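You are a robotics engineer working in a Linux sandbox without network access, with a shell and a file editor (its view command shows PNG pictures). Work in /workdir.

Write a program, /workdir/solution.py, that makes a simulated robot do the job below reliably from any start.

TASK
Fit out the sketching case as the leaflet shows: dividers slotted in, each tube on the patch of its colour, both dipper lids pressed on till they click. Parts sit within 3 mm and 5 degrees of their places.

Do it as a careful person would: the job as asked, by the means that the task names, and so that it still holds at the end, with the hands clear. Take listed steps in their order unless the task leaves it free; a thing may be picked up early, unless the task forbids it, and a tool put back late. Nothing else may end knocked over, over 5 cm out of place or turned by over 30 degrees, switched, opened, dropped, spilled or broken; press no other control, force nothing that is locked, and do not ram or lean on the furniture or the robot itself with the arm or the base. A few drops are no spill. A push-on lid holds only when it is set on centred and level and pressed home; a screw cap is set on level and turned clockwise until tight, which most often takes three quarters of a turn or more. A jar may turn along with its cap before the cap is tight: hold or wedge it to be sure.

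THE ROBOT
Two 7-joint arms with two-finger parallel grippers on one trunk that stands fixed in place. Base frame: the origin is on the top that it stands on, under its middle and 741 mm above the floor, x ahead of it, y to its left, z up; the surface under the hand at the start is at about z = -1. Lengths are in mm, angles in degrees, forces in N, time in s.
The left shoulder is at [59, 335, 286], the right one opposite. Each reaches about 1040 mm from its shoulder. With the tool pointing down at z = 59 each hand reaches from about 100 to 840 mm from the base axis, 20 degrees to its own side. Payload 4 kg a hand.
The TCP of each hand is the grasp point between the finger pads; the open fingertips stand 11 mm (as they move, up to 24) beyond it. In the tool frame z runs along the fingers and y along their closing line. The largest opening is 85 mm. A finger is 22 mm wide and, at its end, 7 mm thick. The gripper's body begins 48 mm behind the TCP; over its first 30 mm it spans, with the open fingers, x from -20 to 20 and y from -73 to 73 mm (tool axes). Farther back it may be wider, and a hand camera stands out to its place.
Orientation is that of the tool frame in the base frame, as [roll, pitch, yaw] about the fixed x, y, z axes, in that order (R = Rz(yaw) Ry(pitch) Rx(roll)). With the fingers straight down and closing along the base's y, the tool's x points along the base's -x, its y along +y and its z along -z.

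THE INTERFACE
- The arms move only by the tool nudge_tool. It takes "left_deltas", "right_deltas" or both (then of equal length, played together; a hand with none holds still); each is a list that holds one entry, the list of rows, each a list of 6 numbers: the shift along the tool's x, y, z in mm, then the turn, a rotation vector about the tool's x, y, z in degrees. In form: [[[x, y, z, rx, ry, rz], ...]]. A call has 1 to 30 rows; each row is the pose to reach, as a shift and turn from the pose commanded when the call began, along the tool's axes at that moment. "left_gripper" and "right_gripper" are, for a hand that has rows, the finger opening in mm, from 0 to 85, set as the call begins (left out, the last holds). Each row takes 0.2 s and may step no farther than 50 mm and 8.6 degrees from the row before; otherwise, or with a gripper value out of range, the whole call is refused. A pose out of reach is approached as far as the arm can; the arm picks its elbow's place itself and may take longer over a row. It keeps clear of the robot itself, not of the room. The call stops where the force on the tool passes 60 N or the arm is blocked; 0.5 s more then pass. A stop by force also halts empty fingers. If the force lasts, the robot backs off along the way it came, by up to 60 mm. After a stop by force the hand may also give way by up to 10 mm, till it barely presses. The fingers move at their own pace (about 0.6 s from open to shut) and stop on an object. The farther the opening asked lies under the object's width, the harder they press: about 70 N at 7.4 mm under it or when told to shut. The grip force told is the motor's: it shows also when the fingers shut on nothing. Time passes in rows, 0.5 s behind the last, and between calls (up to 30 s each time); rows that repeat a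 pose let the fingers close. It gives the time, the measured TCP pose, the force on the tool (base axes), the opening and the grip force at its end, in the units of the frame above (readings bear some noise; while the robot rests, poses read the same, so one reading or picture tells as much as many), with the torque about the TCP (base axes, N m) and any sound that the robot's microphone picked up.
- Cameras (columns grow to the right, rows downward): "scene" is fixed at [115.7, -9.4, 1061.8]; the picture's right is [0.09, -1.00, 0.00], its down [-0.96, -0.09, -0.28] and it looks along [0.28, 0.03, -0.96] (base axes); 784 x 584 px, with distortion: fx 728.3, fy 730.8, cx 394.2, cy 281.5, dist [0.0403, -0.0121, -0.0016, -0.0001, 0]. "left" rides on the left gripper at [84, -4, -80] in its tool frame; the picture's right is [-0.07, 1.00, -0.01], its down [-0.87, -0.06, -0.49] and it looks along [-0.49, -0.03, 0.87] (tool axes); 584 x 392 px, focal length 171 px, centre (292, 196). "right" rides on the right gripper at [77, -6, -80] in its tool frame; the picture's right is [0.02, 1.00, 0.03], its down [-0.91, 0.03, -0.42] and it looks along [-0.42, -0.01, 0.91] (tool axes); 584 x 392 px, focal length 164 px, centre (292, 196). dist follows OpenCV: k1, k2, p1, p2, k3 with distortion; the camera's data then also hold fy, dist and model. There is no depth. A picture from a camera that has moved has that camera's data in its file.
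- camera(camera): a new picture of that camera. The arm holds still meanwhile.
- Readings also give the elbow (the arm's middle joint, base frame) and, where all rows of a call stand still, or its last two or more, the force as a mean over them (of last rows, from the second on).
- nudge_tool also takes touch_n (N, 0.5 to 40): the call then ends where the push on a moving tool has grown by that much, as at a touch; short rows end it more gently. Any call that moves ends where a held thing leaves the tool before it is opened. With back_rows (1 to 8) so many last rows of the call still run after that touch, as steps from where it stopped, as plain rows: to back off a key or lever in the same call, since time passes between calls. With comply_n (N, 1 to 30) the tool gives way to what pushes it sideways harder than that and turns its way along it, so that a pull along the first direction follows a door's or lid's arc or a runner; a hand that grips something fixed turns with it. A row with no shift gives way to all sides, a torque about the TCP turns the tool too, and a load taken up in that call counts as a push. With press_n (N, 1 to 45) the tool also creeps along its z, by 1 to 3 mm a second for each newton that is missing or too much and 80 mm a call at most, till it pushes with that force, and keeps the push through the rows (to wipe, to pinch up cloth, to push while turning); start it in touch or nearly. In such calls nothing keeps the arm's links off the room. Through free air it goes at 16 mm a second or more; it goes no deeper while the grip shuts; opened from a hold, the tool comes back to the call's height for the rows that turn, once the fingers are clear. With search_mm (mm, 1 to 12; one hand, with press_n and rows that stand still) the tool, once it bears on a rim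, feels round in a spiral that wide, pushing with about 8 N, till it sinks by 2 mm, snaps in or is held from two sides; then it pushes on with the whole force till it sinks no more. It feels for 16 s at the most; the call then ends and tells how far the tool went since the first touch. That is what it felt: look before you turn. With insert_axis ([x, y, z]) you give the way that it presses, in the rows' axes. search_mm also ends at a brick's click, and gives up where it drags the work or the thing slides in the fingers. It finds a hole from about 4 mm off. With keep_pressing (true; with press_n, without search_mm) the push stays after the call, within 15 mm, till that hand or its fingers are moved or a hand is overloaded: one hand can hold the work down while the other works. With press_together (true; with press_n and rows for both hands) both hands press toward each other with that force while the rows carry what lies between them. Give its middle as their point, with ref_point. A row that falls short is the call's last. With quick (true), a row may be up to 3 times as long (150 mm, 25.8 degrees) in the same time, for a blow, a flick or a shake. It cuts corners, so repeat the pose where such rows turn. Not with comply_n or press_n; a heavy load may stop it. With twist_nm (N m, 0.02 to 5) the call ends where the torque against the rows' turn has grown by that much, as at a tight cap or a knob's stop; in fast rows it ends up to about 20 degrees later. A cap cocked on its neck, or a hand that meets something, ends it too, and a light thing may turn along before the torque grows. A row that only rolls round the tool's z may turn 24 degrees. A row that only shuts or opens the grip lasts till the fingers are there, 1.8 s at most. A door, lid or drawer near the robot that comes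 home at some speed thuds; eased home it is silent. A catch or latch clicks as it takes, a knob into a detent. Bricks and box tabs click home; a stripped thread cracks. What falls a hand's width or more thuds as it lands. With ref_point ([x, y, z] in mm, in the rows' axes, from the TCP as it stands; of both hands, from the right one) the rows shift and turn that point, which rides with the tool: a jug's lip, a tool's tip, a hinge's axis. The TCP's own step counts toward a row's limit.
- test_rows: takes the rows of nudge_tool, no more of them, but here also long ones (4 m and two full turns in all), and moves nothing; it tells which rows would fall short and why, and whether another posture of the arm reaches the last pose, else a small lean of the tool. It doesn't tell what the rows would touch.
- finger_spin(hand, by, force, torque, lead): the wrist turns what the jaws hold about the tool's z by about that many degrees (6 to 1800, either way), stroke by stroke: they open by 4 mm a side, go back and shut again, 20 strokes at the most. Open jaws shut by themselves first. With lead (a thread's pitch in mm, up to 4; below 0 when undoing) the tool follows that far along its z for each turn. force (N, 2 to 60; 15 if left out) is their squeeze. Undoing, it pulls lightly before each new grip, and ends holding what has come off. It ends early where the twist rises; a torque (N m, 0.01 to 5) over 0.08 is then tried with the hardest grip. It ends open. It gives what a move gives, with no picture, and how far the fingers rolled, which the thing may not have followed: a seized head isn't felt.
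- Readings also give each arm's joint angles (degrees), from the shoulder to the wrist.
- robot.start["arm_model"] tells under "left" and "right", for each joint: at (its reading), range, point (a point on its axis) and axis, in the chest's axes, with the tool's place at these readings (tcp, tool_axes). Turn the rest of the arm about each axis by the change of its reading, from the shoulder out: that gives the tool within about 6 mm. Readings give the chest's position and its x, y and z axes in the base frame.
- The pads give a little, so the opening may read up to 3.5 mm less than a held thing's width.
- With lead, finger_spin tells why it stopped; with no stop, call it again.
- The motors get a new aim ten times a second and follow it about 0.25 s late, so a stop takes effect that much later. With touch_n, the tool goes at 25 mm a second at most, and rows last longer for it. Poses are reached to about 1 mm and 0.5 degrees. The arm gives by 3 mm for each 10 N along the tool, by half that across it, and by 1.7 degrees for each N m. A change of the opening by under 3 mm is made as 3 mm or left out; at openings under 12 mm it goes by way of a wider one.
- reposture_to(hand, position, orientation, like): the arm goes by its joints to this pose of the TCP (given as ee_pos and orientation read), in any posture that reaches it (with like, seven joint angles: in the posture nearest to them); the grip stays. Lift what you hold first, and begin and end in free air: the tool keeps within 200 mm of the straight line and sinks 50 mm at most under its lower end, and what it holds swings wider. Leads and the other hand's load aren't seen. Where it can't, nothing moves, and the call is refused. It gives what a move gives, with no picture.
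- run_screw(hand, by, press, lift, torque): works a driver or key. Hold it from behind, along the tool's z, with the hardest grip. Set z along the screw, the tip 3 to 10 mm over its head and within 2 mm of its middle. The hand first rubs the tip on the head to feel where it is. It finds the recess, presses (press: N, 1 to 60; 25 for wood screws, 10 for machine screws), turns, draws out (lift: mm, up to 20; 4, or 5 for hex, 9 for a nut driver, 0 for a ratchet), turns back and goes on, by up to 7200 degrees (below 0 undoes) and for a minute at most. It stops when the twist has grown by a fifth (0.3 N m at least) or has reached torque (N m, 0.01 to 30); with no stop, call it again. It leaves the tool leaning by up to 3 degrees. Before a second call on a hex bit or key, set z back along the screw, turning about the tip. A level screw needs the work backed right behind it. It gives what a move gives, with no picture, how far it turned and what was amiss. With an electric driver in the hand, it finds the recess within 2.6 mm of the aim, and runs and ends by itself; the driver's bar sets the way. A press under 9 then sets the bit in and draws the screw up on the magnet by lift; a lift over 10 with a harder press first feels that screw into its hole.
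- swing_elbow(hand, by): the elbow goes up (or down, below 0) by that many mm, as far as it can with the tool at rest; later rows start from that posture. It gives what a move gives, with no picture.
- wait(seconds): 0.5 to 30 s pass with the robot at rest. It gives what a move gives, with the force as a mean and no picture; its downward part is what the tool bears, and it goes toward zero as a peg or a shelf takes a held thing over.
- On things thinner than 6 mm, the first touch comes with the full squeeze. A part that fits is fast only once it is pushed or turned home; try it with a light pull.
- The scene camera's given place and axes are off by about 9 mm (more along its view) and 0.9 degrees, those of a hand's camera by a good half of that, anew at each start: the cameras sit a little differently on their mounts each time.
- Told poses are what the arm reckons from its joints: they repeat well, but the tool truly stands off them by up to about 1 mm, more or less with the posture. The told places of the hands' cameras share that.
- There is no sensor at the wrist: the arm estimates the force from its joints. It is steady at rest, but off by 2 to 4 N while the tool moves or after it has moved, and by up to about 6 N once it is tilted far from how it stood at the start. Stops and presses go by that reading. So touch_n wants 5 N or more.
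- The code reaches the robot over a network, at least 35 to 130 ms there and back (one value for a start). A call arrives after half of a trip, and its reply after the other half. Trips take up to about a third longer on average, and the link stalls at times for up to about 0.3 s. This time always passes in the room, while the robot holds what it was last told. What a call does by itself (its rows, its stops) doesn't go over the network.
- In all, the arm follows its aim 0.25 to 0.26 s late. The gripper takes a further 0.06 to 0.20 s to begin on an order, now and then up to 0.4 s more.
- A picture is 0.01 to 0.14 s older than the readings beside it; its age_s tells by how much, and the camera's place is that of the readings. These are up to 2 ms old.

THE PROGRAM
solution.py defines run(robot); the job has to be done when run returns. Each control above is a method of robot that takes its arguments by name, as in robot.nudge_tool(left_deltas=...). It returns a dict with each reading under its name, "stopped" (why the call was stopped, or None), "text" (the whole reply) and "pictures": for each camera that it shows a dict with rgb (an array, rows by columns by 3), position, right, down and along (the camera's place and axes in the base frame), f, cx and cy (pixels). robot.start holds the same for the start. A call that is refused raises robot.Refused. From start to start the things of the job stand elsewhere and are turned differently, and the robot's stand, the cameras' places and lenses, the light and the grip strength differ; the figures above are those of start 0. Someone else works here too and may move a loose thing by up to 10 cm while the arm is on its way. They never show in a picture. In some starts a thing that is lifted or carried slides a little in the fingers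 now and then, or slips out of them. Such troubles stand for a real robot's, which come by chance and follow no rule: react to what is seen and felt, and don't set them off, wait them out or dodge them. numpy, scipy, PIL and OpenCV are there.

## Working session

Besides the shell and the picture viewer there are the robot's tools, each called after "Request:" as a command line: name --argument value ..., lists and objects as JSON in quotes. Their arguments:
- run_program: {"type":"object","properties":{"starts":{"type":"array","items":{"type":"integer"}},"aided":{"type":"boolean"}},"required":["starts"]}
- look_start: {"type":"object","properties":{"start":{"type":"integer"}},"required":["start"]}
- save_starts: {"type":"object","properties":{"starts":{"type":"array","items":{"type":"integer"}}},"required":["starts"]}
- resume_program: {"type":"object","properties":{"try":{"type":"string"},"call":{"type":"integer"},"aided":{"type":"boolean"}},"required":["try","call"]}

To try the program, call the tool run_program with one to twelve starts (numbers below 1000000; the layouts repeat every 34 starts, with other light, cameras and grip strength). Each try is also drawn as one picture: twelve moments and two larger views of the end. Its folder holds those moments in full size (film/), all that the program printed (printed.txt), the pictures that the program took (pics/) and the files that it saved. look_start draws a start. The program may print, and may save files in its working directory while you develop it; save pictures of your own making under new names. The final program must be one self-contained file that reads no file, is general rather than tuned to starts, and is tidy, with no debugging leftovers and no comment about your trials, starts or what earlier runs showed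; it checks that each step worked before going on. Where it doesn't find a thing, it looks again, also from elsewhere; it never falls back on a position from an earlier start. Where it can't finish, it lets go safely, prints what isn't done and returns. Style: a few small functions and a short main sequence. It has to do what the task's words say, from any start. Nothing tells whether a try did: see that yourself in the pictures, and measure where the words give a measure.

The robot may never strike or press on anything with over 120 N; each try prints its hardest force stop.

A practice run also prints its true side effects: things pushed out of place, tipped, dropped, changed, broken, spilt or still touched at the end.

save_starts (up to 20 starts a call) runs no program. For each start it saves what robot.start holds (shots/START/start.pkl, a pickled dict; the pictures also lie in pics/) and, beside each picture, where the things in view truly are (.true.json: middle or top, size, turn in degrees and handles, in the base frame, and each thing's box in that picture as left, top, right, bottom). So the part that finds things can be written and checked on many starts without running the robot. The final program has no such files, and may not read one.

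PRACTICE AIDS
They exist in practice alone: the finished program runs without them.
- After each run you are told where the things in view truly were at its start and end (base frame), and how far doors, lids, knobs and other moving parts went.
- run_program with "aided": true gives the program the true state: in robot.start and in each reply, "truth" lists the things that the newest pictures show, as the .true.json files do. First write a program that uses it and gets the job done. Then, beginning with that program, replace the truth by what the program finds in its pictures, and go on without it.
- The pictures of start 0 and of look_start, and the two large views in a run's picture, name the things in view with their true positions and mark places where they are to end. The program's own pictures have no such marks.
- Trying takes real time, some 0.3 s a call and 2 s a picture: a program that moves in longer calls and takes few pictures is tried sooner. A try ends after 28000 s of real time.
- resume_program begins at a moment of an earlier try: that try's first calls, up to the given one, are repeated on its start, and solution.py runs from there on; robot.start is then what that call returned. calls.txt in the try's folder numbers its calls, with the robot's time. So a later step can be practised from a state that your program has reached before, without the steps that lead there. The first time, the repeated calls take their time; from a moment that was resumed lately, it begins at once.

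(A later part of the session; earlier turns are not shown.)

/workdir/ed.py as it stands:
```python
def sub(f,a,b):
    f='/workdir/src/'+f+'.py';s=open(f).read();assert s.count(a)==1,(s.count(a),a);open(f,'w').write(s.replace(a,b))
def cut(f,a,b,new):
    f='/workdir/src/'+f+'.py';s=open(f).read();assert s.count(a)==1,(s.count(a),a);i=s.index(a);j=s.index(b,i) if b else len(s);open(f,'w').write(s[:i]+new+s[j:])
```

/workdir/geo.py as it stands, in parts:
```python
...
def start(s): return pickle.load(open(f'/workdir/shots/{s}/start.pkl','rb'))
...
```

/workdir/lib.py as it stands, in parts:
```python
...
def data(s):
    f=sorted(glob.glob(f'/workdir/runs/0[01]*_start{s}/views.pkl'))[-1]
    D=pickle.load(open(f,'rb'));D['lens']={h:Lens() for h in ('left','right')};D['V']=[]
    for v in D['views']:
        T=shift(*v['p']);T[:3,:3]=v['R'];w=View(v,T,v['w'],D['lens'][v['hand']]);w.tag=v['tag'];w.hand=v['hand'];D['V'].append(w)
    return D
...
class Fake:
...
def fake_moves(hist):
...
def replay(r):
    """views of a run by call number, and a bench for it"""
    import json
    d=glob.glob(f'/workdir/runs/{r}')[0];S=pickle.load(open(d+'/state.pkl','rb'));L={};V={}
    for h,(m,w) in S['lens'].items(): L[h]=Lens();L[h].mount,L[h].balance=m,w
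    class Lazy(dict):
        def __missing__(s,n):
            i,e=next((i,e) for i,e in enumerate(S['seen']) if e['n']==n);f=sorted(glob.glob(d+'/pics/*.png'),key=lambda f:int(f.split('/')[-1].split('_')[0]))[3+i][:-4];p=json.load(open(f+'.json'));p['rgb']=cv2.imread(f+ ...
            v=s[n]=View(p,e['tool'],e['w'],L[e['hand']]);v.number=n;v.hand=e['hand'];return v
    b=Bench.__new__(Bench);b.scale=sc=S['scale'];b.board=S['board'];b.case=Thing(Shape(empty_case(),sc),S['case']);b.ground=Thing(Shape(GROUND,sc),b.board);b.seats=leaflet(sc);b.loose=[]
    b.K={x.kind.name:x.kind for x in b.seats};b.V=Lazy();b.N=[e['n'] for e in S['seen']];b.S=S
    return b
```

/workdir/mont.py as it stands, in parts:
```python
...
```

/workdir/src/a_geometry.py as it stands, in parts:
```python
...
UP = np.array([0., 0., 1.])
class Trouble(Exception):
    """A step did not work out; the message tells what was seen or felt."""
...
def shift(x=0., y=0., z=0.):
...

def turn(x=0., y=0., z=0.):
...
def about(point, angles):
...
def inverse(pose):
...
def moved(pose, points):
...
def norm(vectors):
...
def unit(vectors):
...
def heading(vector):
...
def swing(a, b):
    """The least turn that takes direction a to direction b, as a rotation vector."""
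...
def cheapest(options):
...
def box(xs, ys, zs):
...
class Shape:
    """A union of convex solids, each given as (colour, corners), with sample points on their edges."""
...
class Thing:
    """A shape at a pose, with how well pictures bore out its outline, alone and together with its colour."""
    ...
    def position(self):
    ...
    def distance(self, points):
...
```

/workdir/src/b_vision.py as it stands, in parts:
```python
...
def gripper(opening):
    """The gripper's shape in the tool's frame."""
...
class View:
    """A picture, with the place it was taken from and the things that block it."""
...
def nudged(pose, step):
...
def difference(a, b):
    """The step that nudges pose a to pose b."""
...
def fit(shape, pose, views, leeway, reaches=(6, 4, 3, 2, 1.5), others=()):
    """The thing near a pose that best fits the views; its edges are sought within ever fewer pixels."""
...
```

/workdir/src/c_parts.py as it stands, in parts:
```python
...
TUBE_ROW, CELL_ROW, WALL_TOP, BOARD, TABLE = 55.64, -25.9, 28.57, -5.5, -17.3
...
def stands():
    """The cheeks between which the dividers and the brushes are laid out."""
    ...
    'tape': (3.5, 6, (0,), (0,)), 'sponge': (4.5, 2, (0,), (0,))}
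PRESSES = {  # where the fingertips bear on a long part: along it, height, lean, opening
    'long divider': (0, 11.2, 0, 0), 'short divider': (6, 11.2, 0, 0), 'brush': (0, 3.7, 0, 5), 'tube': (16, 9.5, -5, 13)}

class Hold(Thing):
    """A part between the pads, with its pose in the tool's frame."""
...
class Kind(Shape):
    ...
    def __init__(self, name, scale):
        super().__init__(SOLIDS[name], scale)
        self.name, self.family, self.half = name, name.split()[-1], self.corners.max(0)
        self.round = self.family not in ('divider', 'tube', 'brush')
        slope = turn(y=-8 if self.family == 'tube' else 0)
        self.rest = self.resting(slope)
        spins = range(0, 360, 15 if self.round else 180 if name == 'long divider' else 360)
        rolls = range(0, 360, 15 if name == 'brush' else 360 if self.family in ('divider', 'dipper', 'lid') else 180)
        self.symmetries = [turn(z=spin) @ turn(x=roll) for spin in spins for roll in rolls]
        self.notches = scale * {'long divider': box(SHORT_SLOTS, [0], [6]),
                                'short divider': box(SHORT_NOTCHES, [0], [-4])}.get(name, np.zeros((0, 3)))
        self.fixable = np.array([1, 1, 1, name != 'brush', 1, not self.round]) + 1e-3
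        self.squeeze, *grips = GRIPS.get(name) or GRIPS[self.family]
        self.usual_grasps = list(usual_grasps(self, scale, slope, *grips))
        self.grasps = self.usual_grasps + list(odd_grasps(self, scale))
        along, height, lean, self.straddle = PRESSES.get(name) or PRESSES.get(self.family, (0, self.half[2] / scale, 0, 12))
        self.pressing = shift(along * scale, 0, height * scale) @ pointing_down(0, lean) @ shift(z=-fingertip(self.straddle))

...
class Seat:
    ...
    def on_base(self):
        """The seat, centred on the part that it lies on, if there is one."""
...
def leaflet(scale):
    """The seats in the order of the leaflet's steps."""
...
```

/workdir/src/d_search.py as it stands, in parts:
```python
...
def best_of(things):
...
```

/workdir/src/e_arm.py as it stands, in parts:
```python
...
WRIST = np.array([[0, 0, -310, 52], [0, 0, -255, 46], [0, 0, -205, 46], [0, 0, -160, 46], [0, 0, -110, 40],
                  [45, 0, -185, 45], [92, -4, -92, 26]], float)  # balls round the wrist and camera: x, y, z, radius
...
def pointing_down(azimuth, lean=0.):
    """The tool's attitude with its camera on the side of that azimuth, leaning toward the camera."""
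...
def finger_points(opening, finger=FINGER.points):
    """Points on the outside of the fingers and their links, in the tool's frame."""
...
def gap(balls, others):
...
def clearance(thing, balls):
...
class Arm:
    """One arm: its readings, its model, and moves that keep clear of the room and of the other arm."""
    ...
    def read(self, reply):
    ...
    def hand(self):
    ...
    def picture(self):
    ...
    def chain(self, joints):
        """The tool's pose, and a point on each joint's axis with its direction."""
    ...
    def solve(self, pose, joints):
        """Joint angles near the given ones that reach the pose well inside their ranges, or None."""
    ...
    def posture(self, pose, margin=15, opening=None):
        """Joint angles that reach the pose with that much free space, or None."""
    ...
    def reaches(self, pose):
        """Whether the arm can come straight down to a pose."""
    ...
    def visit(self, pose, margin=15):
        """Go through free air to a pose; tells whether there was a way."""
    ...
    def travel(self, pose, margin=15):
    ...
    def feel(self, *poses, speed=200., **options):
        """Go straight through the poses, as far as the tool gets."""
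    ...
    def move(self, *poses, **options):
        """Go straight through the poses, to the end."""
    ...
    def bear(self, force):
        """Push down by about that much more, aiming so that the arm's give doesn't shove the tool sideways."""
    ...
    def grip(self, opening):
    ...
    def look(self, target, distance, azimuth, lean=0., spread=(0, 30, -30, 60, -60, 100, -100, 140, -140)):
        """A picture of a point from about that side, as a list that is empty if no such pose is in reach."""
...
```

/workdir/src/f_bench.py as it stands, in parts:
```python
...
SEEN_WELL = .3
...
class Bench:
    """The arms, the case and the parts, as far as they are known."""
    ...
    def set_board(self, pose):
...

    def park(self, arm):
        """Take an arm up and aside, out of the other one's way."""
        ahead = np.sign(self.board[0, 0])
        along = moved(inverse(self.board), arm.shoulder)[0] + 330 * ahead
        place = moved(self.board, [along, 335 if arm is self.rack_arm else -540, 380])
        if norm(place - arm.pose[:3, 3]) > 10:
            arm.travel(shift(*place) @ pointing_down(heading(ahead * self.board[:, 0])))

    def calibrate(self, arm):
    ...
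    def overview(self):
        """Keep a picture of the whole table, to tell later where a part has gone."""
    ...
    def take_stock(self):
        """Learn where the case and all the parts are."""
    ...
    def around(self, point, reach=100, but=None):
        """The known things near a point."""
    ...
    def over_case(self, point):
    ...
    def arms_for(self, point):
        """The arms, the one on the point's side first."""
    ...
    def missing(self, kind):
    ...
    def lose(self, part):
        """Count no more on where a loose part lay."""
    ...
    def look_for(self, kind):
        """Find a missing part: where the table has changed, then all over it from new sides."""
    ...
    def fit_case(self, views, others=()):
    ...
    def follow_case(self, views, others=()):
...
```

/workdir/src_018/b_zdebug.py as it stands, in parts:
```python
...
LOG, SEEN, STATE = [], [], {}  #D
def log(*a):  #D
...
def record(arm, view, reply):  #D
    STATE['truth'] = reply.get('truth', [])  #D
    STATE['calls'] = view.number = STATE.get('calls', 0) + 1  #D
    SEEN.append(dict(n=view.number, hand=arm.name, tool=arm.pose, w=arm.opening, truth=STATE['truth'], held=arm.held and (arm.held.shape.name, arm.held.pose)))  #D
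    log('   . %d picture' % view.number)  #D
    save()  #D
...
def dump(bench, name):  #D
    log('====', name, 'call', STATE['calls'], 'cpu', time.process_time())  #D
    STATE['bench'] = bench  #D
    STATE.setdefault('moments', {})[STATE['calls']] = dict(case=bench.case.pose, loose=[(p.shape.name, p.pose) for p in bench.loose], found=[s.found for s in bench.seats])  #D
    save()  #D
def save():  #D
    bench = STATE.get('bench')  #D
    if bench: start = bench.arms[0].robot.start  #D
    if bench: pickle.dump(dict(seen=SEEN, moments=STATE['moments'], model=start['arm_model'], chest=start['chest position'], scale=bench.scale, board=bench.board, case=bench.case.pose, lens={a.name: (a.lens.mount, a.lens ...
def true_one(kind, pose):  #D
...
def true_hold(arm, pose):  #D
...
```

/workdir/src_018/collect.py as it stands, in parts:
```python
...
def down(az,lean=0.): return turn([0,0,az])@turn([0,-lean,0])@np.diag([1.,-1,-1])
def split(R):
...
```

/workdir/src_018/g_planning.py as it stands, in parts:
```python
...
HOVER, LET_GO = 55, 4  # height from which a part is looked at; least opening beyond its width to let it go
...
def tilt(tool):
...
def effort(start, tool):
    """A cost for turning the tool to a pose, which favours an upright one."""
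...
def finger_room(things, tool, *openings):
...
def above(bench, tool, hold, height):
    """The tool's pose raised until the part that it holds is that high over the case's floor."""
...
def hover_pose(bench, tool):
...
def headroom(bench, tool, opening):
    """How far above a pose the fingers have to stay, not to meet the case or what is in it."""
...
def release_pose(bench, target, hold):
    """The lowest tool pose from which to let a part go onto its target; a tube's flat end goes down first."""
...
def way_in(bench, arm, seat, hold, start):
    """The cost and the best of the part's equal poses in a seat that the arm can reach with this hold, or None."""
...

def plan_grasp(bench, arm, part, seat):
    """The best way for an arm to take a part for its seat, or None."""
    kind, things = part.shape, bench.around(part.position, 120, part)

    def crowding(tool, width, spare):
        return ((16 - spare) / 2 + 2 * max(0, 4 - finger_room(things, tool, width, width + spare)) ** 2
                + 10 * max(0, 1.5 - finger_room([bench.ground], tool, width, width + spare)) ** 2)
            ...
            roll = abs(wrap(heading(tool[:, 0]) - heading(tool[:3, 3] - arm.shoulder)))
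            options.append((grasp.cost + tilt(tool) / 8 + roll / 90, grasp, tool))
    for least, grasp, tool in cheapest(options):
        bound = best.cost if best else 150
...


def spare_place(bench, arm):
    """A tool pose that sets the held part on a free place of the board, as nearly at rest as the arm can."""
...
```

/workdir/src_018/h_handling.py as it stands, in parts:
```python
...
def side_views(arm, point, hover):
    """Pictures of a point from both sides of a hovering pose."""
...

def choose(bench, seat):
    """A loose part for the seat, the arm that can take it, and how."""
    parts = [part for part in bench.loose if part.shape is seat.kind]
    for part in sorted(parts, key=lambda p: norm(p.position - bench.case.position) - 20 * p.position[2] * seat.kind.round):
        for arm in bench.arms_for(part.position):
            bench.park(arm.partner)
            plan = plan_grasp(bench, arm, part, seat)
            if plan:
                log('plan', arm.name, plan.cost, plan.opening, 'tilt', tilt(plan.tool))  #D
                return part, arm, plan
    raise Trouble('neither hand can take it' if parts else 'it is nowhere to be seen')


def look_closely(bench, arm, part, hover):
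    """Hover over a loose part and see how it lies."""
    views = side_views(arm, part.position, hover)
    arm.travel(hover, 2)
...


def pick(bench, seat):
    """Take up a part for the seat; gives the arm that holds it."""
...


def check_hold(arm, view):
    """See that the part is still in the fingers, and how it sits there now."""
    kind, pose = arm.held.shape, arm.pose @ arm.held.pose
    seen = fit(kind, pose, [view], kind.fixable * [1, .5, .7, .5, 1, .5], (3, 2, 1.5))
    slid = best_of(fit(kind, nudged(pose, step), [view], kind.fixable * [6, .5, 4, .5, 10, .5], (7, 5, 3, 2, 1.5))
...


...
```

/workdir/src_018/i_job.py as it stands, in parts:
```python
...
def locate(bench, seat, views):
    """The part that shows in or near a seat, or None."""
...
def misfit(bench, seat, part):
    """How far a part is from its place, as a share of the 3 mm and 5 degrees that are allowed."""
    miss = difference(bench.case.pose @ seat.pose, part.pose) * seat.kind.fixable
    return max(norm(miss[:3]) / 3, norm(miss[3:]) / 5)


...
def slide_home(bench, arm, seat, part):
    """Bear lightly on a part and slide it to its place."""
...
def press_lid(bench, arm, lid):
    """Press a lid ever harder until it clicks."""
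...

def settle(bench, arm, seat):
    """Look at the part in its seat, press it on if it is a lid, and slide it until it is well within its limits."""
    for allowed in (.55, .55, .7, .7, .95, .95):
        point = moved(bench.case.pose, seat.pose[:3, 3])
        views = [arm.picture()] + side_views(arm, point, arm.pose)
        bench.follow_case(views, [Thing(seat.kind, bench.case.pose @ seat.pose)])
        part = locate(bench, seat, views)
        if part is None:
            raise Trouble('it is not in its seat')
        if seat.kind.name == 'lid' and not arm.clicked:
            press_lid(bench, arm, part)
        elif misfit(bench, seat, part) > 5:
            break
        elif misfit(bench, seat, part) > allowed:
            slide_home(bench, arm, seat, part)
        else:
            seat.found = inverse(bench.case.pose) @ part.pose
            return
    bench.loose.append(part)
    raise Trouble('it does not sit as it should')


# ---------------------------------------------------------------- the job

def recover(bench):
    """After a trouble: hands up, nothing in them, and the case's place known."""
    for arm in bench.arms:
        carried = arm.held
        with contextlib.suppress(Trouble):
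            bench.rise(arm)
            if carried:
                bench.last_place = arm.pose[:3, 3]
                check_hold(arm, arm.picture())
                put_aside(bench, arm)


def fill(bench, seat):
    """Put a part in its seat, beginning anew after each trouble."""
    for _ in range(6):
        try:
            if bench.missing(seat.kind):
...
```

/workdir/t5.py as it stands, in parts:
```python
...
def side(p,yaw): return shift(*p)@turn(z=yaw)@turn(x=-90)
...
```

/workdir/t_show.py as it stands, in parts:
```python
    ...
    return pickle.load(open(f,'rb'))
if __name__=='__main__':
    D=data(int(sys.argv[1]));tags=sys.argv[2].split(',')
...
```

```bash
cd /workdir && cat > /tmp/e.py <<'E'
import sys;sys.path.insert(0,'/workdir')
from ed import sub,cut
sub('c_parts',"'tube': (16, 9.5, -5, 13)}","'tube': (16, 9.5, -5, 13),\n    'tape': (0, 11.2, 0, 16), 'dipper': (0, 15.7, 0, 22)}")
sub('c_parts',"(0, self.half[2] / scale, 0, 12))","(0, self.half[2] / scale, 0, 0))")
sub('c_parts',"bear on a long part: along it, height, lean, opening","bear on a part, if not shut on its middle: along it, height, lean, opening")
sub('g_planning',"""            options.append((grasp.cost + tilt(tool) / 8 + roll / 90, grasp, tool))
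""","""            failures = sum(alike(tool, failed) for failed in bench.failed_grasps)
            options.append((grasp.cost + tilt(tool) / 8 + roll / 90 + 25 * failures, grasp, tool))
""")
sub('g_planning',"def plan_grasp(",'''def alike(a, b):
    """Whether the fingertips of two tool poses close on about the same spots."""
    return abs(a[:, 1] @ b[:, 1]) > .9 and norm((a - b) @ [0, 0, 22, 1]) < 12


def plan_grasp(''')
cut('g_planning',"def spare_place(",None,'''def waypoints(bench, arm, seat):
    """Places by which a small part is carried, so as not to pass over cells that are still empty."""
    (x, y), start = seat.pose[:2, 3], moved(inverse(bench.case.pose), arm.pose[:3, 3])
    if seat.kind.half[0] > 60 or bench.over_case(arm.pose[:3, 3]):
        return []
    places = [(-165, -185), (-165, y)][start[0] < -130 or start[1] > 0:] if seat.base else [(x, -185)]
    return [moved(bench.case.pose, [*place, 0]) for place in places]


def spare_place(bench, arm):
    """A tool pose that sets the held part on a free place near the case, as nearly at rest as the arm can."""
    hold, things, spots = arm.held, bench.around(bench.board[:3, 3], 999), []
    footprint = box(np.linspace(-1, 1, 15) * hold.shape.half[0], np.linspace(-1, 1, 4) * (hold.shape.half[1] + 12), [0])
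    places = np.r_[box(range(-120, 121, 20), range(-330, -170, 20), [BOARD]), box([-235], range(-150, 151, 50), [TABLE])]
    for place, yaw in itertools.product(bench.scale * places, range(0, 360, 45)):
        spot = bench.board @ shift(*place) @ turn(z=yaw) @ hold.shape.rest
        room = min(thing.distance(moved(spot, footprint)).min() for thing in things)
        if room > 5 and (place[0] > -200 or yaw % 180 == 90):
            spots.append((abs(place[0]) / 40 - min(room, 30), spot, place[2]))
    for (_, spot, level), most in itertools.product(cheapest(spots)[:30], (45, 30, 15, 0)):
        tool = min((spot @ symmetry @ inverse(hold.pose) for symmetry in hold.shape.symmetries),
                   key=lambda pose: effort(arm.pose, pose))
        tool = about(spot[:3, 3], unit(swing(tool[:3, 2], -UP)) * max(0, tilt(tool) - most)) @ tool
        tool = above(bench, tool, hold, level)
        rise = headroom(bench, tool, hold.width + LET_GO)
        if rise < 12 and arm.reaches(shift(z=rise) @ tool):
            return shift(z=rise) @ tool
    raise Trouble('there is no place to set it down')


def hands_gap(relative, opening, other_opening):
    """The space between a hand and another one at that pose in its frame."""
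    def one_way(pose, own, other):
        fingers = np.c_[finger_points(own), np.zeros(len(finger_points(own)))]
        return clearance(Thing(gripper(round(other)), pose), np.r_[WRIST, fingers])
    return min(one_way(relative, opening, other_opening), one_way(inverse(relative), other_opening, opening),
               gap(WRIST, np.c_[moved(relative, WRIST[:, :3]), WRIST[:, 3]]))


def takeovers(bench, giver, seat):
    """Grasps with which the other hand could take the held part and set it in, and its pose in the giver's frame."""
    hold, options = giver.held, []
    for symmetry, grasp in itertools.product(seat.kind.symmetries, seat.kind.usual_grasps):
        relative = hold.pose @ symmetry @ grasp.tool
        if relative[2, 2] < .3 and grasp.cost < 12 and not grasp.spare:
            room = min(hands_gap(relative, hold.width + extra, grasp.hold.width + 16 - extra) for extra in (0, 16))
            options += [(grasp.cost - min(room, 15), grasp, relative)] * int(room > 4)
    for _, grasp, relative in cheapest(options)[:12]:
        if way_in(bench, giver.partner, seat, grasp.hold, giver.pose)[1] is not None:
            yield grasp, relative


def meeting_poses(bench, giver, relative):
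    """Poses of the giver's tool in which the two hands lean toward each other, each from its own side."""
    options = []
    for lean, spin, skew in itertools.product(range(0, 91, 15), range(0, 360, 30), (0, 30, -30)):
        taking = turn(z=skew) @ turn(x=lean * giver.side) @ pointing_down(spin)
        giving = taking @ inverse(relative)
        giving[:3, 3] = 0
        options.append((max(lean, tilt(giving)) + 40 * giving[1, 2] * giver.side + abs(skew) / 6, giving))
    places = [(-40, 0), (-40, -220)][::-1 if giver.held.shape.round else 1]
    for place, height, (_, giving) in itertools.product(places, (100, 150), cheapest(options)[:24]):
        yield shift(*moved(bench.board, [*place, height])) @ giving


def plan_hand_over(bench, giver, seat):
    """The taker's grasp, its pose in the giver's frame, and the giver's pose."""
    taker, joints = giver.partner, giver.joints
    try:
        giver.joints = giver.posture(bench.parking(giver))
        for grasp, relative in list(takeovers(bench, giver, seat)):
            for pose in meeting_poses(bench, giver, relative):
                giver.joints = giver.posture(pose)
                if giver.joints is not None:
                    hovering = taker.posture(pose @ relative @ shift(z=-HOVER), 4, grasp.hold.width + 16)
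                    if hovering is not None and taker.solve(pose @ relative, hovering) is not None:
                        return grasp, relative, pose
    finally:
        giver.joints = joints
    raise Trouble('the other hand cannot take it over')


''')
sub('f_bench','''    def park(self, arm):
        """Take an arm up and aside, out of the other one's way."""
''','''    def parking(self, arm):
        """A pose up and aside, out of the other arm's way and the scene camera's sight."""
''')
sub('f_bench','''        if norm(place - arm.pose[:3, 3]) > 10:
            arm.travel(shift(*place) @ pointing_down(heading(ahead * self.board[:, 0])))
''','''        return shift(*place) @ pointing_down(heading(ahead * self.board[:, 0]))

    def park(self, arm):
        if norm(difference(arm.pose, self.parking(arm))) > 10:
            arm.travel(self.parking(arm))
''')
sub('f_bench',"335 if arm","325 if arm")
cut('h_handling','def choose(','def look_closely','''def choose(bench, seat):
    """A loose part for the seat, the arm that can take it, and how; one that may lie on others comes first."""
    def rank(part):
        return not part.fallen, norm(part.position - bench.case.position) - 20 * part.position[2] * seat.kind.round
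    parts = [part for part in bench.loose if part.shape is seat.kind]
    for part in sorted(parts, key=rank):
        for arm in bench.arms_for(part.position):
            bench.park(arm.partner)
            plan = plan_grasp(bench, arm, part, seat)
            if plan:
                log('plan', arm.name, plan.cost, plan.opening, 'tilt', tilt(plan.tool))  #D
                return part, arm, plan
    raise Trouble('neither hand can take it' if parts else 'it is nowhere to be seen')


''')
cut('h_handling','def pick(',None,'''def feel_which_way_up(bench, arm, lid):
    """Tell a lid's hollow side from its top by touch."""
    upright = lid.pose @ turn(x=180 * (lid.pose[2, 2] < 0))
    tool = min((upright @ spin @ lid.shape.pressing for spin in lid.shape.symmetries), key=lambda pose: effort(arm.pose, pose))
    arm.grip(0)
    arm.travel(shift(z=50) @ tool)
    arm.feel(tool @ shift(z=8), touch_n=5)
    lid.pose = upright @ turn(x=180 * (difference(tool, arm.pose)[2] > 4))
    log('felt lid', difference(tool, arm.pose)[2])  #D
    bench.rise(arm)


def close_on(arm, tool, hold):
    """Go in from the hovering pose and shut the fingers on a part."""
    arm.move(tool @ shift(z=-35))
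    arm.feel(tool, touch_n=7)
    if norm(arm.pose[:3, 3] - tool[:3, 3]) > 3:
        raise Trouble('the fingers met something')
    arm.grip(hold.width - hold.shape.squeeze)
    log('gripped', hold.shape.name, arm.opening - hold.width, arm.squeeze)  #D
    off_aim = nudged(np.eye(4), difference(tool, arm.pose) * [1, 0, 1, 0, 1, 0])
    arm.held = Hold(hold.shape, inverse(off_aim) @ hold.pose, hold.width)


def pick(bench, seat):
    """Take up a part for the seat; gives the arm that holds it."""
    known, arm, plan = choose(bench, seat)
    arm.grip(plan.opening)
    part = look_closely(bench, arm, known, hover_pose(bench, plan.tool))
    if known.fallen and seat.base and abs(part.pose[2, 2]) > .97:
        feel_which_way_up(bench, arm, part)
    part.fallen, plan = known.fallen, plan_grasp(bench, arm, part, seat)
    if not plan:
        raise Trouble('it lies otherwise than it did')
    if abs(plan.opening - arm.opening) > 2:
        arm.grip(plan.opening)
    if norm(difference(arm.pose, hover_pose(bench, plan.tool))) > 8:
        arm.travel(hover_pose(bench, plan.tool), 2)
    bench.lose(part)
    bench.failed_grasps.append(plan.tool)
    close_on(arm, plan.tool, plan.grasp.hold)
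    arm.move(shift(z=12) @ arm.pose, speed=30)
    arm.move(max(above(bench, arm.pose, arm.held, 55), arm.pose, key=lambda pose: pose[2, 3]), speed=100)
    check_hold(bench, arm, arm.picture())
    bench.failed_grasps.clear()
    return arm


def refit_held(arm, views, others=(), sideways=.5):
    """The held part as it shows in the views, should it have slid between the pads."""
    kind, pose = arm.held.shape, arm.pose @ arm.held.pose
    closing = abs(arm.held.pose[1, :3])
    leeway = kind.fixable * np.maximum(sideways, np.r_[6 * (1 - closing ** 2), 10 * closing])
    slides = box([-6, 0, 6], [0, 5], np.array([-400, 0, 400]) / kind.half[0])
    starts = [arm.pose @ shift(x, 0, z) @ about(15 * UP, [0, pitch, 0]) @ arm.held.pose for x, z, pitch in slides]
    return best_of(fit(kind, start, views, leeway, (6, 4, 3, 2, 1.5), others) for start in starts)


def second_opinion(bench, arm, own_view):
    """Let the other hand's camera see from the side how the held part sits."""
    other, point = arm.partner, moved(arm.pose, arm.held.position)
    closing = arm.pose[:3, 1] * np.sign(arm.pose[1, 1] * arm.side)
    views = [view for side in (-30, 30) for view in other.look(point, 250, heading(closing) + side, -55)]
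    if views:
        offset = bench.case.pose @ inverse(bench.fit_case(views, [arm.hand()]).pose)  # between the arms' reckonings
        for view in views:
            view.told, view.blockers = offset @ view.told, (*view.blockers, arm.hand())
    bench.park(other)
    seen = refit_held(arm, [own_view, *views])
    log('SECOND', [v.number for v in views], difference(arm.pose @ arm.held.pose, seen.pose), seen.outlined)  #D
    true_hold(arm, seen.pose)  #D
    return seen


def check_hold(bench, arm, view, in_doubt=False):
    """See that the part is still in the fingers, and how it sits there now."""
    kind, pose = arm.held.shape, arm.pose @ arm.held.pose
    seen, slid = fit(kind, pose, [view], kind.fixable * [1, .5, .7, .5, 1, .5], (3, 2, 1.5)), refit_held(arm, [view])
    log('hold', difference(pose, seen.pose), seen.outlined, 'slid', difference(pose, slid.pose), slid.outlined, 'w', arm.opening - arm.held.width, arm.squeeze)  #D
    true_hold(arm, pose)  #D
    if not (slid.support > .6 * SEEN_WELL if kind.name == 'sponge' else arm.squeeze > 5 and arm.opening > 2):
        arm.held = None
        raise Trouble('it is not in the fingers')
    if in_doubt or seen.outlined < .7 * slid.outlined:
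        seen = second_opinion(bench, arm, view)
    arm.held.pose = inverse(arm.pose) @ seen.pose
    return seen


def hand_over(bench, giver, seat):
    """Pass the held part to the other hand, which takes it the right way up."""
    taker, (grasp, relative, pose) = giver.partner, plan_hand_over(bench, giver, seat)
    giver.travel(pose)
    taker.grip(grasp.hold.width + 16)
    hover = giver.pose @ relative @ shift(z=-HOVER)
    views = [taker.picture() for side in (-50, 50) if taker.visit(hover @ shift(-20, side, -30), 2)]
    taker.travel(hover, 2)
    part = refit_held(giver, [*views, taker.picture()], [giver.hand()], sideways=3)
    log('HANDOVER', len(views), difference(giver.pose @ giver.held.pose, part.pose), part.support)  #D
    close_on(taker, part.pose @ inverse(giver.held.pose) @ relative, grasp.hold)
    giver.held = None
    giver.grip(giver.opening + 16)
    giver.move(giver.pose @ shift(z=-70), speed=60)
    bench.park(giver)
    check_hold(bench, taker, taker.picture())
    return taker


def aim(bench, arm, target):
    """The tool pose from which to let the part go, from one picture of both the part and the case."""
    view = arm.picture()
    bench.follow_case([view], [Thing(arm.held.shape, arm.pose @ arm.held.pose)])
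    check_hold(bench, arm, view)
    return release_pose(bench, target, arm.held)


def lower(arm, goal):
    """Lower the part; where it lands on an edge, sway it under a light push. Tells whether it went down."""
    arm.feel(goal, touch_n=6)
    for sway in (0, 1, 2):
        if arm.pose[2, 3] < goal[2, 3] + 2.5:
            break
        log('sway', sway, difference(goal, arm.pose))  #D
        arm.bear(8)
        steps = sway * np.array([[0, 1], [0, -1], [1, 0], [-1, 0], [0, 0]])
        arm.feel(*(arm.pose @ shift(*step) for step in steps), speed=6)
        arm.bear(-8)
        arm.feel(shift(z=goal[2, 3] - arm.pose[2, 3]) @ arm.pose, speed=10, touch_n=6)
    return arm.pose[2, 3] < goal[2, 3] + 3.5


def let_go(bench, arm):
    """Open the fingers as wide as there is room, and lift the hand clear."""
    things, width, arm.held = [bench.ground, *bench.around(arm.pose[:3, 3])], arm.held.width, None
    arm.grip(width + next((extra for extra in (16, 12, 8) if finger_room(things, arm.pose, width + extra) > .3), LET_GO))
    bench.rise(arm)


def carry(bench, arm, seat):
    """Bring the held part over its seat; gives the pose in the case that it is to have."""
    target = way_in(bench, arm, seat.on_base(), arm.held, arm.pose)[1]
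    if target is None:
        raise Trouble('it needs a better grip')
    goal = above(bench, release_pose(bench, target, arm.held), arm.held, 50)
    stops = [shift(*(place - goal[:3, 3])[:2]) @ goal for place in waypoints(bench, arm, seat)]
    sabotage(bench, arm, [*stops, goal])  #D
    for stop in stops:
        arm.visit(stop)
    arm.travel(goal)
    return target


def place(bench, arm, seat):
    """Set the held part into its seat."""
    for _ in range(3):
        target = carry(bench, arm, seat)
        arm.move(above(bench, aim(bench, arm, target), arm.held, WALL_TOP * bench.scale + 7))
        goal = aim(bench, arm, target)
        if norm((goal - arm.pose)[:2, 3]) > 1.5:
            arm.move(above(bench, goal, arm.held, WALL_TOP * bench.scale + 7))
        if lower(arm, goal):
            log('down', seat.kind.name, difference(bench.case.pose @ target, arm.pose @ arm.held.pose), 'short', arm.pose[2, 3] - goal[2, 3])  #D
            return let_go(bench, arm)
        arm.move(above(bench, arm.pose, arm.held, 50), speed=60)
        check_hold(bench, arm, arm.picture(), in_doubt=True)
    raise Trouble('it does not go down into its seat')


def put_aside(bench, arm):
    """Set the held part down on a free place."""
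    tool = spare_place(bench, arm)
    arm.travel(above(bench, tool, arm.held, 50))
    arm.feel(tool, touch_n=6)
    let_go(bench, arm)


''')
sub('h_handling',"    kind, pose = arm.held.shape, arm.pose @ arm.held.pose\n    closing = abs(arm.held.pose[1, :3])","    kind, closing = arm.held.shape, abs(arm.held.pose[1, :3])")
sub('i_job',"""    return max(norm(miss[:3]) / 3""","""    miss[2] -= np.clip(miss[2], -1, 1.5)  # within what the pictures can tell of heights
    return max(norm(miss[:3]) / 3""")
cut('i_job','def settle(',None,'''def settle(bench, arm, seat):
    """Look at the part in its seat, press it on if it is a lid, and slide it until it is well within its limits."""
    fast, seat.found = seat.base is None or seat.found is not None, None
    for allowed in (.55, .55, .7, .7, .95, .95):
        views = [arm.picture()] + side_views(arm, moved(bench.case.pose, seat.pose[:3, 3]), arm.pose)
        bench.follow_case(views, [Thing(seat.kind, bench.case.pose @ seat.pose)])
        part = locate(bench, seat, views)
        if part is None:
            raise Trouble('it is not in its seat')
        off, fast = misfit(bench, seat, part), fast or arm.clicked
        if off > (5 if fast else 2):
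            break
        if not fast:
            press_lid(bench, arm, part)
        elif off > allowed:
            slide_home(bench, arm, seat, part)
        else:
            seat.found = inverse(bench.case.pose) @ part.pose
            return
    bench.loose.append(part)
    raise Trouble('it does not sit as it should')


def revisit(bench, seat):
    """See that a part that was put in earlier still sits right."""
    arm, pose = bench.open_arm, bench.case.pose @ seat.pose
    bench.park(arm.partner)
    arm.grip(60)
    arm.travel(shift(*pose[:2, 3], bench.board[2, 3] + 85) @ pointing_down(heading(pose[:3, 3] - arm.shoulder) - 60 * arm.side))
    bench.lost[seat.kind] = Thing(seat.kind, pose)
    settle(bench, arm, seat)


# ---------------------------------------------------------------- the job

def recover(bench):
    """After a trouble: hands clear, and nothing in them."""
    for arm in sorted(bench.arms, key=lambda arm: bool(arm.held)):
        with contextlib.suppress(Trouble):
            if tilt(arm.pose) > 20 and not arm.held:
                arm.move(arm.pose @ shift(z=-60), speed=60)
            bench.rise(arm)
            if arm.held:
                check_hold(bench, arm, arm.picture())
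                bench.park(arm.partner)
                put_aside(bench, arm)


def put_in(bench, seat):
    """One attempt at filling a seat."""
    bench.overview()
    if bench.missing(seat.kind):
        bench.look_for(seat.kind)
        if seat.base and not any(bench.over_case(part.position) for part in bench.loose):
            revisit(bench, seat.base)
    arm = pick(bench, seat)
    lean = min(tilt(seat.pose @ symmetry @ inverse(arm.held.pose)) for symmetry in seat.kind.symmetries)
    if lean > (32 if seat.kind.family == 'divider' else 95):
        arm = hand_over(bench, arm, seat)
    arm.clicked = False
    place(bench, arm, seat)
    settle(bench, arm, seat)


def fill(bench, seat):
    """Put a part in its seat, beginning anew after each trouble."""
    for attempt in range(8):
        try:
            return put_in(bench, seat)
        except Trouble as trouble:
            print(f'{seat.kind.name}: {str(trouble)[:50]}')
            log('TROUBLE', seat.kind.name, trouble)  #D
            recover(bench)
            dump(bench, 'retry')  #D
            if any(arm.held for arm in bench.arms): raise Trouble('stuck')  #D
            if 'nowhere' in str(trouble) or 'neither' in str(trouble): return  #D


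def run(robot):
    bench = Bench(robot)
    bench.take_stock()
    finish(bench)


def finish(bench):
    for seat in bench.seats:
        if seat.found is None and (seat.base is None or seat.base.found is not None):
            dump(bench, seat.kind.name)  #D
            fill(bench, seat)
    for arm in bench.arms:
        bench.park(arm)
    dump(bench, 'end')  #D
    print('Not done:', [seat.kind.name for seat in bench.seats if seat.found is None])
''')
sub('b_zdebug',"""    STATE['truth'] = reply.get('truth', [])  #D
    STATE['calls'] = view.number = STATE.get('calls', 0) + 1  #D
    SEEN.append(""","""    STATE['truth'] = reply.get('truth', [])  #D
    STATE['calls'] = view.number = STATE.get('calls', 0) + 1  #D
    if not arm: SEEN.append(dict(n=view.number, hand='scene', held=None, truth=[]))  #D
    else: SEEN.append(""")
sub('b_zdebug',"log('   . %d picture' % view.number)","log('   . %d' % view.number, 'picture' if arm else 'scene')")
sub('b_zdebug',"lens={a.name: (a.lens.mount, a.lens.balance) for a in bench.arms})","lens={n: (l.mount, l.balance) for n, l in [('scene', bench.scene_lens)] + [(a.name, a.lens) for a in bench.arms]})")
sub('b_zdebug',"found=[s.found for s in bench.seats])","found=[s.found for s in bench.seats], lost={k.name: p.pose for k, p in bench.lost.items()})")
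open('/workdir/src/b_zdebug.py','a').write('''def true_miss(part):  #D
    t = true_one(part.shape, part.pose)  #D
    return t and 'true %s tilt %s' % ((t['centre'] - part.position).round(), t.get('tilt'))  #D
def sabotage(bench, arm, stops): pass  #D
''')
E
python3 /tmp/e.py && cat > exp/drops.py <<'E'
DROP=dict(divider=.3,tube=.3,dipper=.5,lid=.5,soap=.4,tape=.4,sponge=.4,brush=.5)
def sabotage(bench, arm, stops):
    rng=STATE.setdefault('rng',np.random.default_rng(int(bench.scale*1e6)))
    if rng.random()>DROP[arm.held.shape.family]: return
    path=[arm.pose,*stops];L=np.array([norm((a-b)[:3,3]) for a,b in zip(path,stops)]);k=rng.choice(len(L),p=L/L.sum())
    for s in stops[:k]: arm.visit(s)
    q=arm.posture(stops[k])
    if q is None: return
    q=arm.joints+rng.uniform(.1,1)*(q-arm.joints);P=above(bench,arm.chain(q)[0],arm.held,52)
    if not arm.visit(P): return
    log('SABOTAGE',arm.held.shape.name,moved(inverse(bench.board),P[:3,3]))
    arm.grip(arm.held.width+5);arm.grip(0)
    raise Trouble('dropped on purpose')
E
python3 - <<'E'
s=open('/workdir/lib.py').read()
s=s.replace("w=View(v,T,v['w'],D['lens'][v['hand']])","w=View(v,D['lens'][v['hand']],Thing(gripper(round(v['w'])),T))")
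s=s.replace("View(p,e['tool'],e['w'],L[e['hand']])","View(p,L[e['hand']],*([Thing(gripper(round(e['w'])),e['tool'])] if 'w' in e else []))")
s=s.replace("b.seats=leaflet(sc);b.loose=[]","b.stands=Thing(Shape(stands(),sc),b.board);b.seats=leaflet(sc);b.loose=[]")
s+='''def moment(b,call):
    M=b.S['moments'][max(c for c in b.S['moments'] if c<=call)];b.case.pose=M['case'];b.loose=[Thing(b.K[n],p) for n,p in M['loose']];b.lost={b.K[n]:Thing(b.K[n],p) for n,p in M.get('lost',{}).items()}
    for s,f in zip(b.seats,M['found']): s.found=f
    return b
def armed(b):
    """fake arms for a replayed bench"""
    b.hist=[];fake_moves(b.hist);f=Fake(0);f.start['arm_model']=b.S['model'];f.start['chest position']=b.S['chest'];b.arms=l,r=Arm(f,'left'),Arm(f,'right');l.partner,r.partner=r,l
    b.set_board(b.board);b.rack_arm,b.open_arm=(l,r) if b.board[0,0]>0 else (r,l);b.failed_grasps=[]
    def g(self,o): self.opening=o
    Arm.grip=g
    return b
'''
open('/workdir/lib.py','w').write(s)
E
cat > t15.py <<'E'
from lib import *
from multiprocessing import Pool
def one(r):
    b=replay(r);armed(moment(b,min(b.S['moments'])));line=[];t=time.time()
    for seat in b.seats:
        try:
            for a in sorted(b.arms,key=lambda a:a.pose[2,3]): b.park(a)
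            part,arm,(cost,g,tool,op)=choose(b,seat)
            arm.opening=op;h=hover_pose(b,tool);n=len(side_views(arm,part.position,h));arm.travel(h,2);b.loose.remove(part)
            arm.held=g.hold;arm.move(above(b,tool,g.hold,55));T=way_in(b,arm,seat,g.hold,tool)[1];st=T is None
            if st: arm.travel(above(b,spare_place(b,arm),g.hold,50))
            else: carry(b,arm,seat)
            arm.held=None
            if cost>25 or st or n==0 or arm is not b.arms_for(part.position)[0]: line.append('%s%s%d%s%s t%d'%(seat.kind.name[:3],arm.name[0].upper(),cost,'*'*(2-n),'S'*st,tilt(tool)))
        except Trouble as e:
            line.append(seat.kind.name+':'+str(e))
            for a in b.arms: a.held=None
        seat.found=seat.pose
    print(r,*line,'%.0fs'%(time.time()-t),len(b.hist),sep='  ',flush=True)
def latest():
    R={}
    for f in sorted(glob.glob('/workdir/runs/*/state.pkl')):
        r=f.split('/')[-2]
        if r>'016' and r.split('start')[1].isdigit(): R[int(r.split('start')[1])%34]=r
    return R
if __name__=='__main__':
    R=latest();Pool(2).map(one,[R[int(a)] for a in sys.argv[1:] or sorted(R)],1)
E
python3 t15.py
```

```text
multiprocessing.pool.RemoteTraceback: 
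"""
Traceback (most recent call last):
  File "/workdir/t15.py", line 12, in one
    else: carry(b,arm,seat)
          ~~~~~^^^^^^^^^^^^
  File "/workdir/src/h_handling.py", line 189, in carry
    stops = [shift(*(place - goal[:3, 3])[:2]) @ goal for place in waypoints(bench, arm, seat)]
                                                                   ~~~~~~~~~^^^^^^^^^^^^^^^^^^
  File "/workdir/src/g_planning.py", line 102, in waypoints
    places = [(-165, -185), (-165, y)][start[0] < -130 or start[1] > 0:] if seat.base else [(x, -185)]
             ~~~~~~~~~~~~~~~~~~~~~~~~~^^^^^^^^^^^^^^^^^^^^^^^^^^^^^^^^^^
TypeError: slice indices must be integers or None or have an __index__ method
"""

The above exception was the direct cause of the following exception:

Traceback (most recent call last):
  File "/workdir/t15.py", line 27, in <module>
    R=latest();Pool(2).map(one,[R[int(a)] for a in sys.argv[1:] or sorted(R)],1)
               ~~~~~~~~~~~^^^^^^^^^^^^^^^^^^^^^^^^^^^^^^^^^^^^^^^^^^^^^^^^^^^^^^
TypeError: slice indices must be integers or None or have an __index__ method
```

```bash
cd /workdir && ls && wc -l src/*.py && cat build.py && cat src/a_geometry.py
```

```text
boards.pkl
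build.py
cal0.pkl
cal1.pkl
cal2.pkl
coarse.pkl
ed.py
exp
found.pkl
found2.pkl
geo.py
lg.sh
lib.py
mkresume.py
mont.py
pics
runs
seatdata.py
shots
show.py
sight.pkl
solution.py
src
src_014
src_018
start0
t1.py
t10.py
t11.py
t12.py
t13.py
t14.py
t15.py
t16.py
t17.py
t18.py
t19.py
t2.py
t20.py
t21.py
t22.py
t23.py
t24.py
t3.py
t4.py
t5.py
t6.py
t7.py
t8.py
t9.py
t_cal.py
t_coarse.py
t_ortho.py
t_show.py
tab.py
v
  154 src/a_geometry.py
  190 src/b_vision.py
   46 src/b_zdebug.py
  186 src/c_parts.py
  120 src/collect.py
  183 src/d_search.py
  225 src/e_arm.py
   68 src/explib.py
  206 src/f_bench.py
  178 src/g_planning.py
  220 src/h_handling.py
  151 src/i_job.py
    7 src/z_debug.py
 1934 total
import glob,sys
final='final' in sys.argv
src=''.join(open(f).read() for f in sorted(glob.glob('/workdir/src/[a-z]_*.py')))
for a in sys.argv[1:]:
    if a.endswith('.py'): src+='\n\n'+open(a).read()
if final: src=''.join(l for l in src.splitlines(True) if not l.rstrip().endswith('#D'))
open('/workdir/solution.py','w').write(src.rstrip()+'\n');compile(src,'solution.py','exec');print(len(src.splitlines()),'lines')
"""Fit out the sketching case.

Every part is found by fitting its shape to the edges in the hand cameras' pictures. It is
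looked at again before it is gripped, in the fingers, and once it has been set down.
Lengths are in mm, angles in degrees; a pose is a 4 x 4 matrix.
"""
import collections
import contextlib
import functools
import itertools

import cv2
import numpy as np
from scipy.spatial import ConvexHull
from scipy.spatial.transform import Rotation

UP = np.array([0., 0., 1.])


class Trouble(Exception):
    """A step did not work out; the message tells what was seen or felt."""


# ---------------------------------------------------------------- geometry

def shift(x=0., y=0., z=0.):
    pose = np.eye(4)
    pose[:3, 3] = x, y, z
    return pose


def turn(x=0., y=0., z=0.):
    pose = np.eye(4)
    pose[:3, :3] = cv2.Rodrigues(np.radians([x, y, z], dtype=float))[0]
    return pose


def about(point, angles):
    return shift(*point) @ turn(*angles) @ shift(*-point)


def rotvec(pose):
    return Rotation.from_matrix(pose[:3, :3]).as_rotvec(degrees=True)


def inverse(pose):
    return np.linalg.inv(pose)


def moved(pose, points):
    return np.asarray(points, float) @ pose[:3, :3].T + pose[:3, 3]


def norm(vectors):
    return np.linalg.norm(vectors, axis=-1)


def unit(vectors):
    return vectors / np.maximum(norm(vectors), 1e-9)[..., None]


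def heading(vector):
    return np.degrees(np.arctan2(vector[1], vector[0]))


def wrap(angle):
    return (angle + 180) % 360 - 180


def ramp(value, zero, one):
    return np.clip((value - zero) / (one - zero), 0, 1)


def swing(a, b):
    """The least turn that takes direction a to direction b, as a rotation vector."""
    axis = np.cross(a, b)
    return unit(axis) * np.degrees(np.arctan2(norm(axis), np.dot(a, b)))


def cheapest(options):
    return sorted(options, key=lambda option: option[0])


def box(xs, ys, zs):
    return np.array(list(itertools.product(xs, ys, zs)), float)


def lathe(*rings, sides=24):
    """Corners of a body round the z axis, from rings of (z, radius) or (z, radius in x, radius in y)."""
    angles = np.linspace(0, 2 * np.pi, sides, endpoint=False)
    return np.array([[ring[1] * np.cos(a), ring[-1] * np.sin(a), ring[0]] for ring in rings for a in angles])


class Shape:
    """A union of convex solids, each given as (colour, corners), with sample points on their edges."""

    def __init__(self, solids, scale=1.):
        self.colours = [colour for colour, _ in solids]
        self.hulls = [ConvexHull(scale * np.array(corners)) for _, corners in solids]
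        faces = [np.unique(hull.equations.round(6), axis=0) for hull in self.hulls]
        self.faces = np.vstack(faces)
        self.first_faces = np.cumsum([0] + [len(f) for f in faces[:-1]])
        self.corners = np.vstack([hull.points for hull in self.hulls])
        samples = [(k, *sample) for k, hull in enumerate(self.hulls) for sample in self.edge_samples(hull)]
        owner, points, along, sides, spacing = map(np.array, zip(*samples))
        keep = ((self.distances(points) < .02).sum(1) == 1) & np.array([bool(c) for c in self.colours])[owner]
        self.owner, self.points, self.along, self.sides, self.spacing = (
            a[keep] for a in (owner, points, along, sides, spacing))
        self.sharp = (self.sides[:, 0] * self.sides[:, 1]).sum(1) < .6

    @staticmethod
    def edge_samples(hull):
        for face, k in zip(*np.nonzero(hull.neighbors > np.arange(len(hull.simplices))[:, None])):
            sides = hull.equations[[face, hull.neighbors[face, k]], :3]
            if sides[0] @ sides[1] < .99999:
                a, b = hull.points[np.delete(hull.simplices[face], k)]
                count = int(np.ceil(norm(b - a) ** .65))
                for part in (np.arange(count) + .5) / count:
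                    yield a + (b - a) * part, unit(b - a), sides, norm(b - a) / count

    def distances(self, points):
        """About how far each point lies outside each solid."""
        return np.maximum.reduceat(points @ self.faces[:, :3].T + self.faces[:, 3], self.first_faces, 1)

    def free_share(self, starts, ends, margin):
        """The share of each straight way that is covered before it meets a solid, grown by the margin."""
        a, b = (points @ self.faces[:, :3].T + (self.faces[:, 3] - margin) for points in (starts, ends))
        crossing = a / np.where(a == b, 1e-9, a - b)
        enter = np.maximum.reduceat(np.where(a > 0, np.where(b > 0, 2, crossing), 0), self.first_faces, 1)
        leave = np.minimum.reduceat(np.where((a <= 0) & (b > 0), crossing, 1), self.first_faces, 1)
        return np.where(enter < leave, enter, 1).min(1)


class Thing:
    """A shape at a pose, with how well pictures bore out its outline, alone and together with its colour."""

    def __init__(self, shape, pose):
        self.shape, self.pose, self.outlined, self.support, self.fallen = shape, pose, 0., 0., False

    @property
    def position(self):
        return self.pose[:3, 3]

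    def distance(self, points):
        return self.shape.distances(moved(inverse(self.pose), points)).min(1)

    def free_share(self, starts, ends, margin):
        back = inverse(self.pose)
        return self.shape.free_share(moved(back, starts), moved(back, ends), margin)

    def hides(self, eye, points, margin=-.05):
        return self.free_share(eye, points, margin) < 1
```

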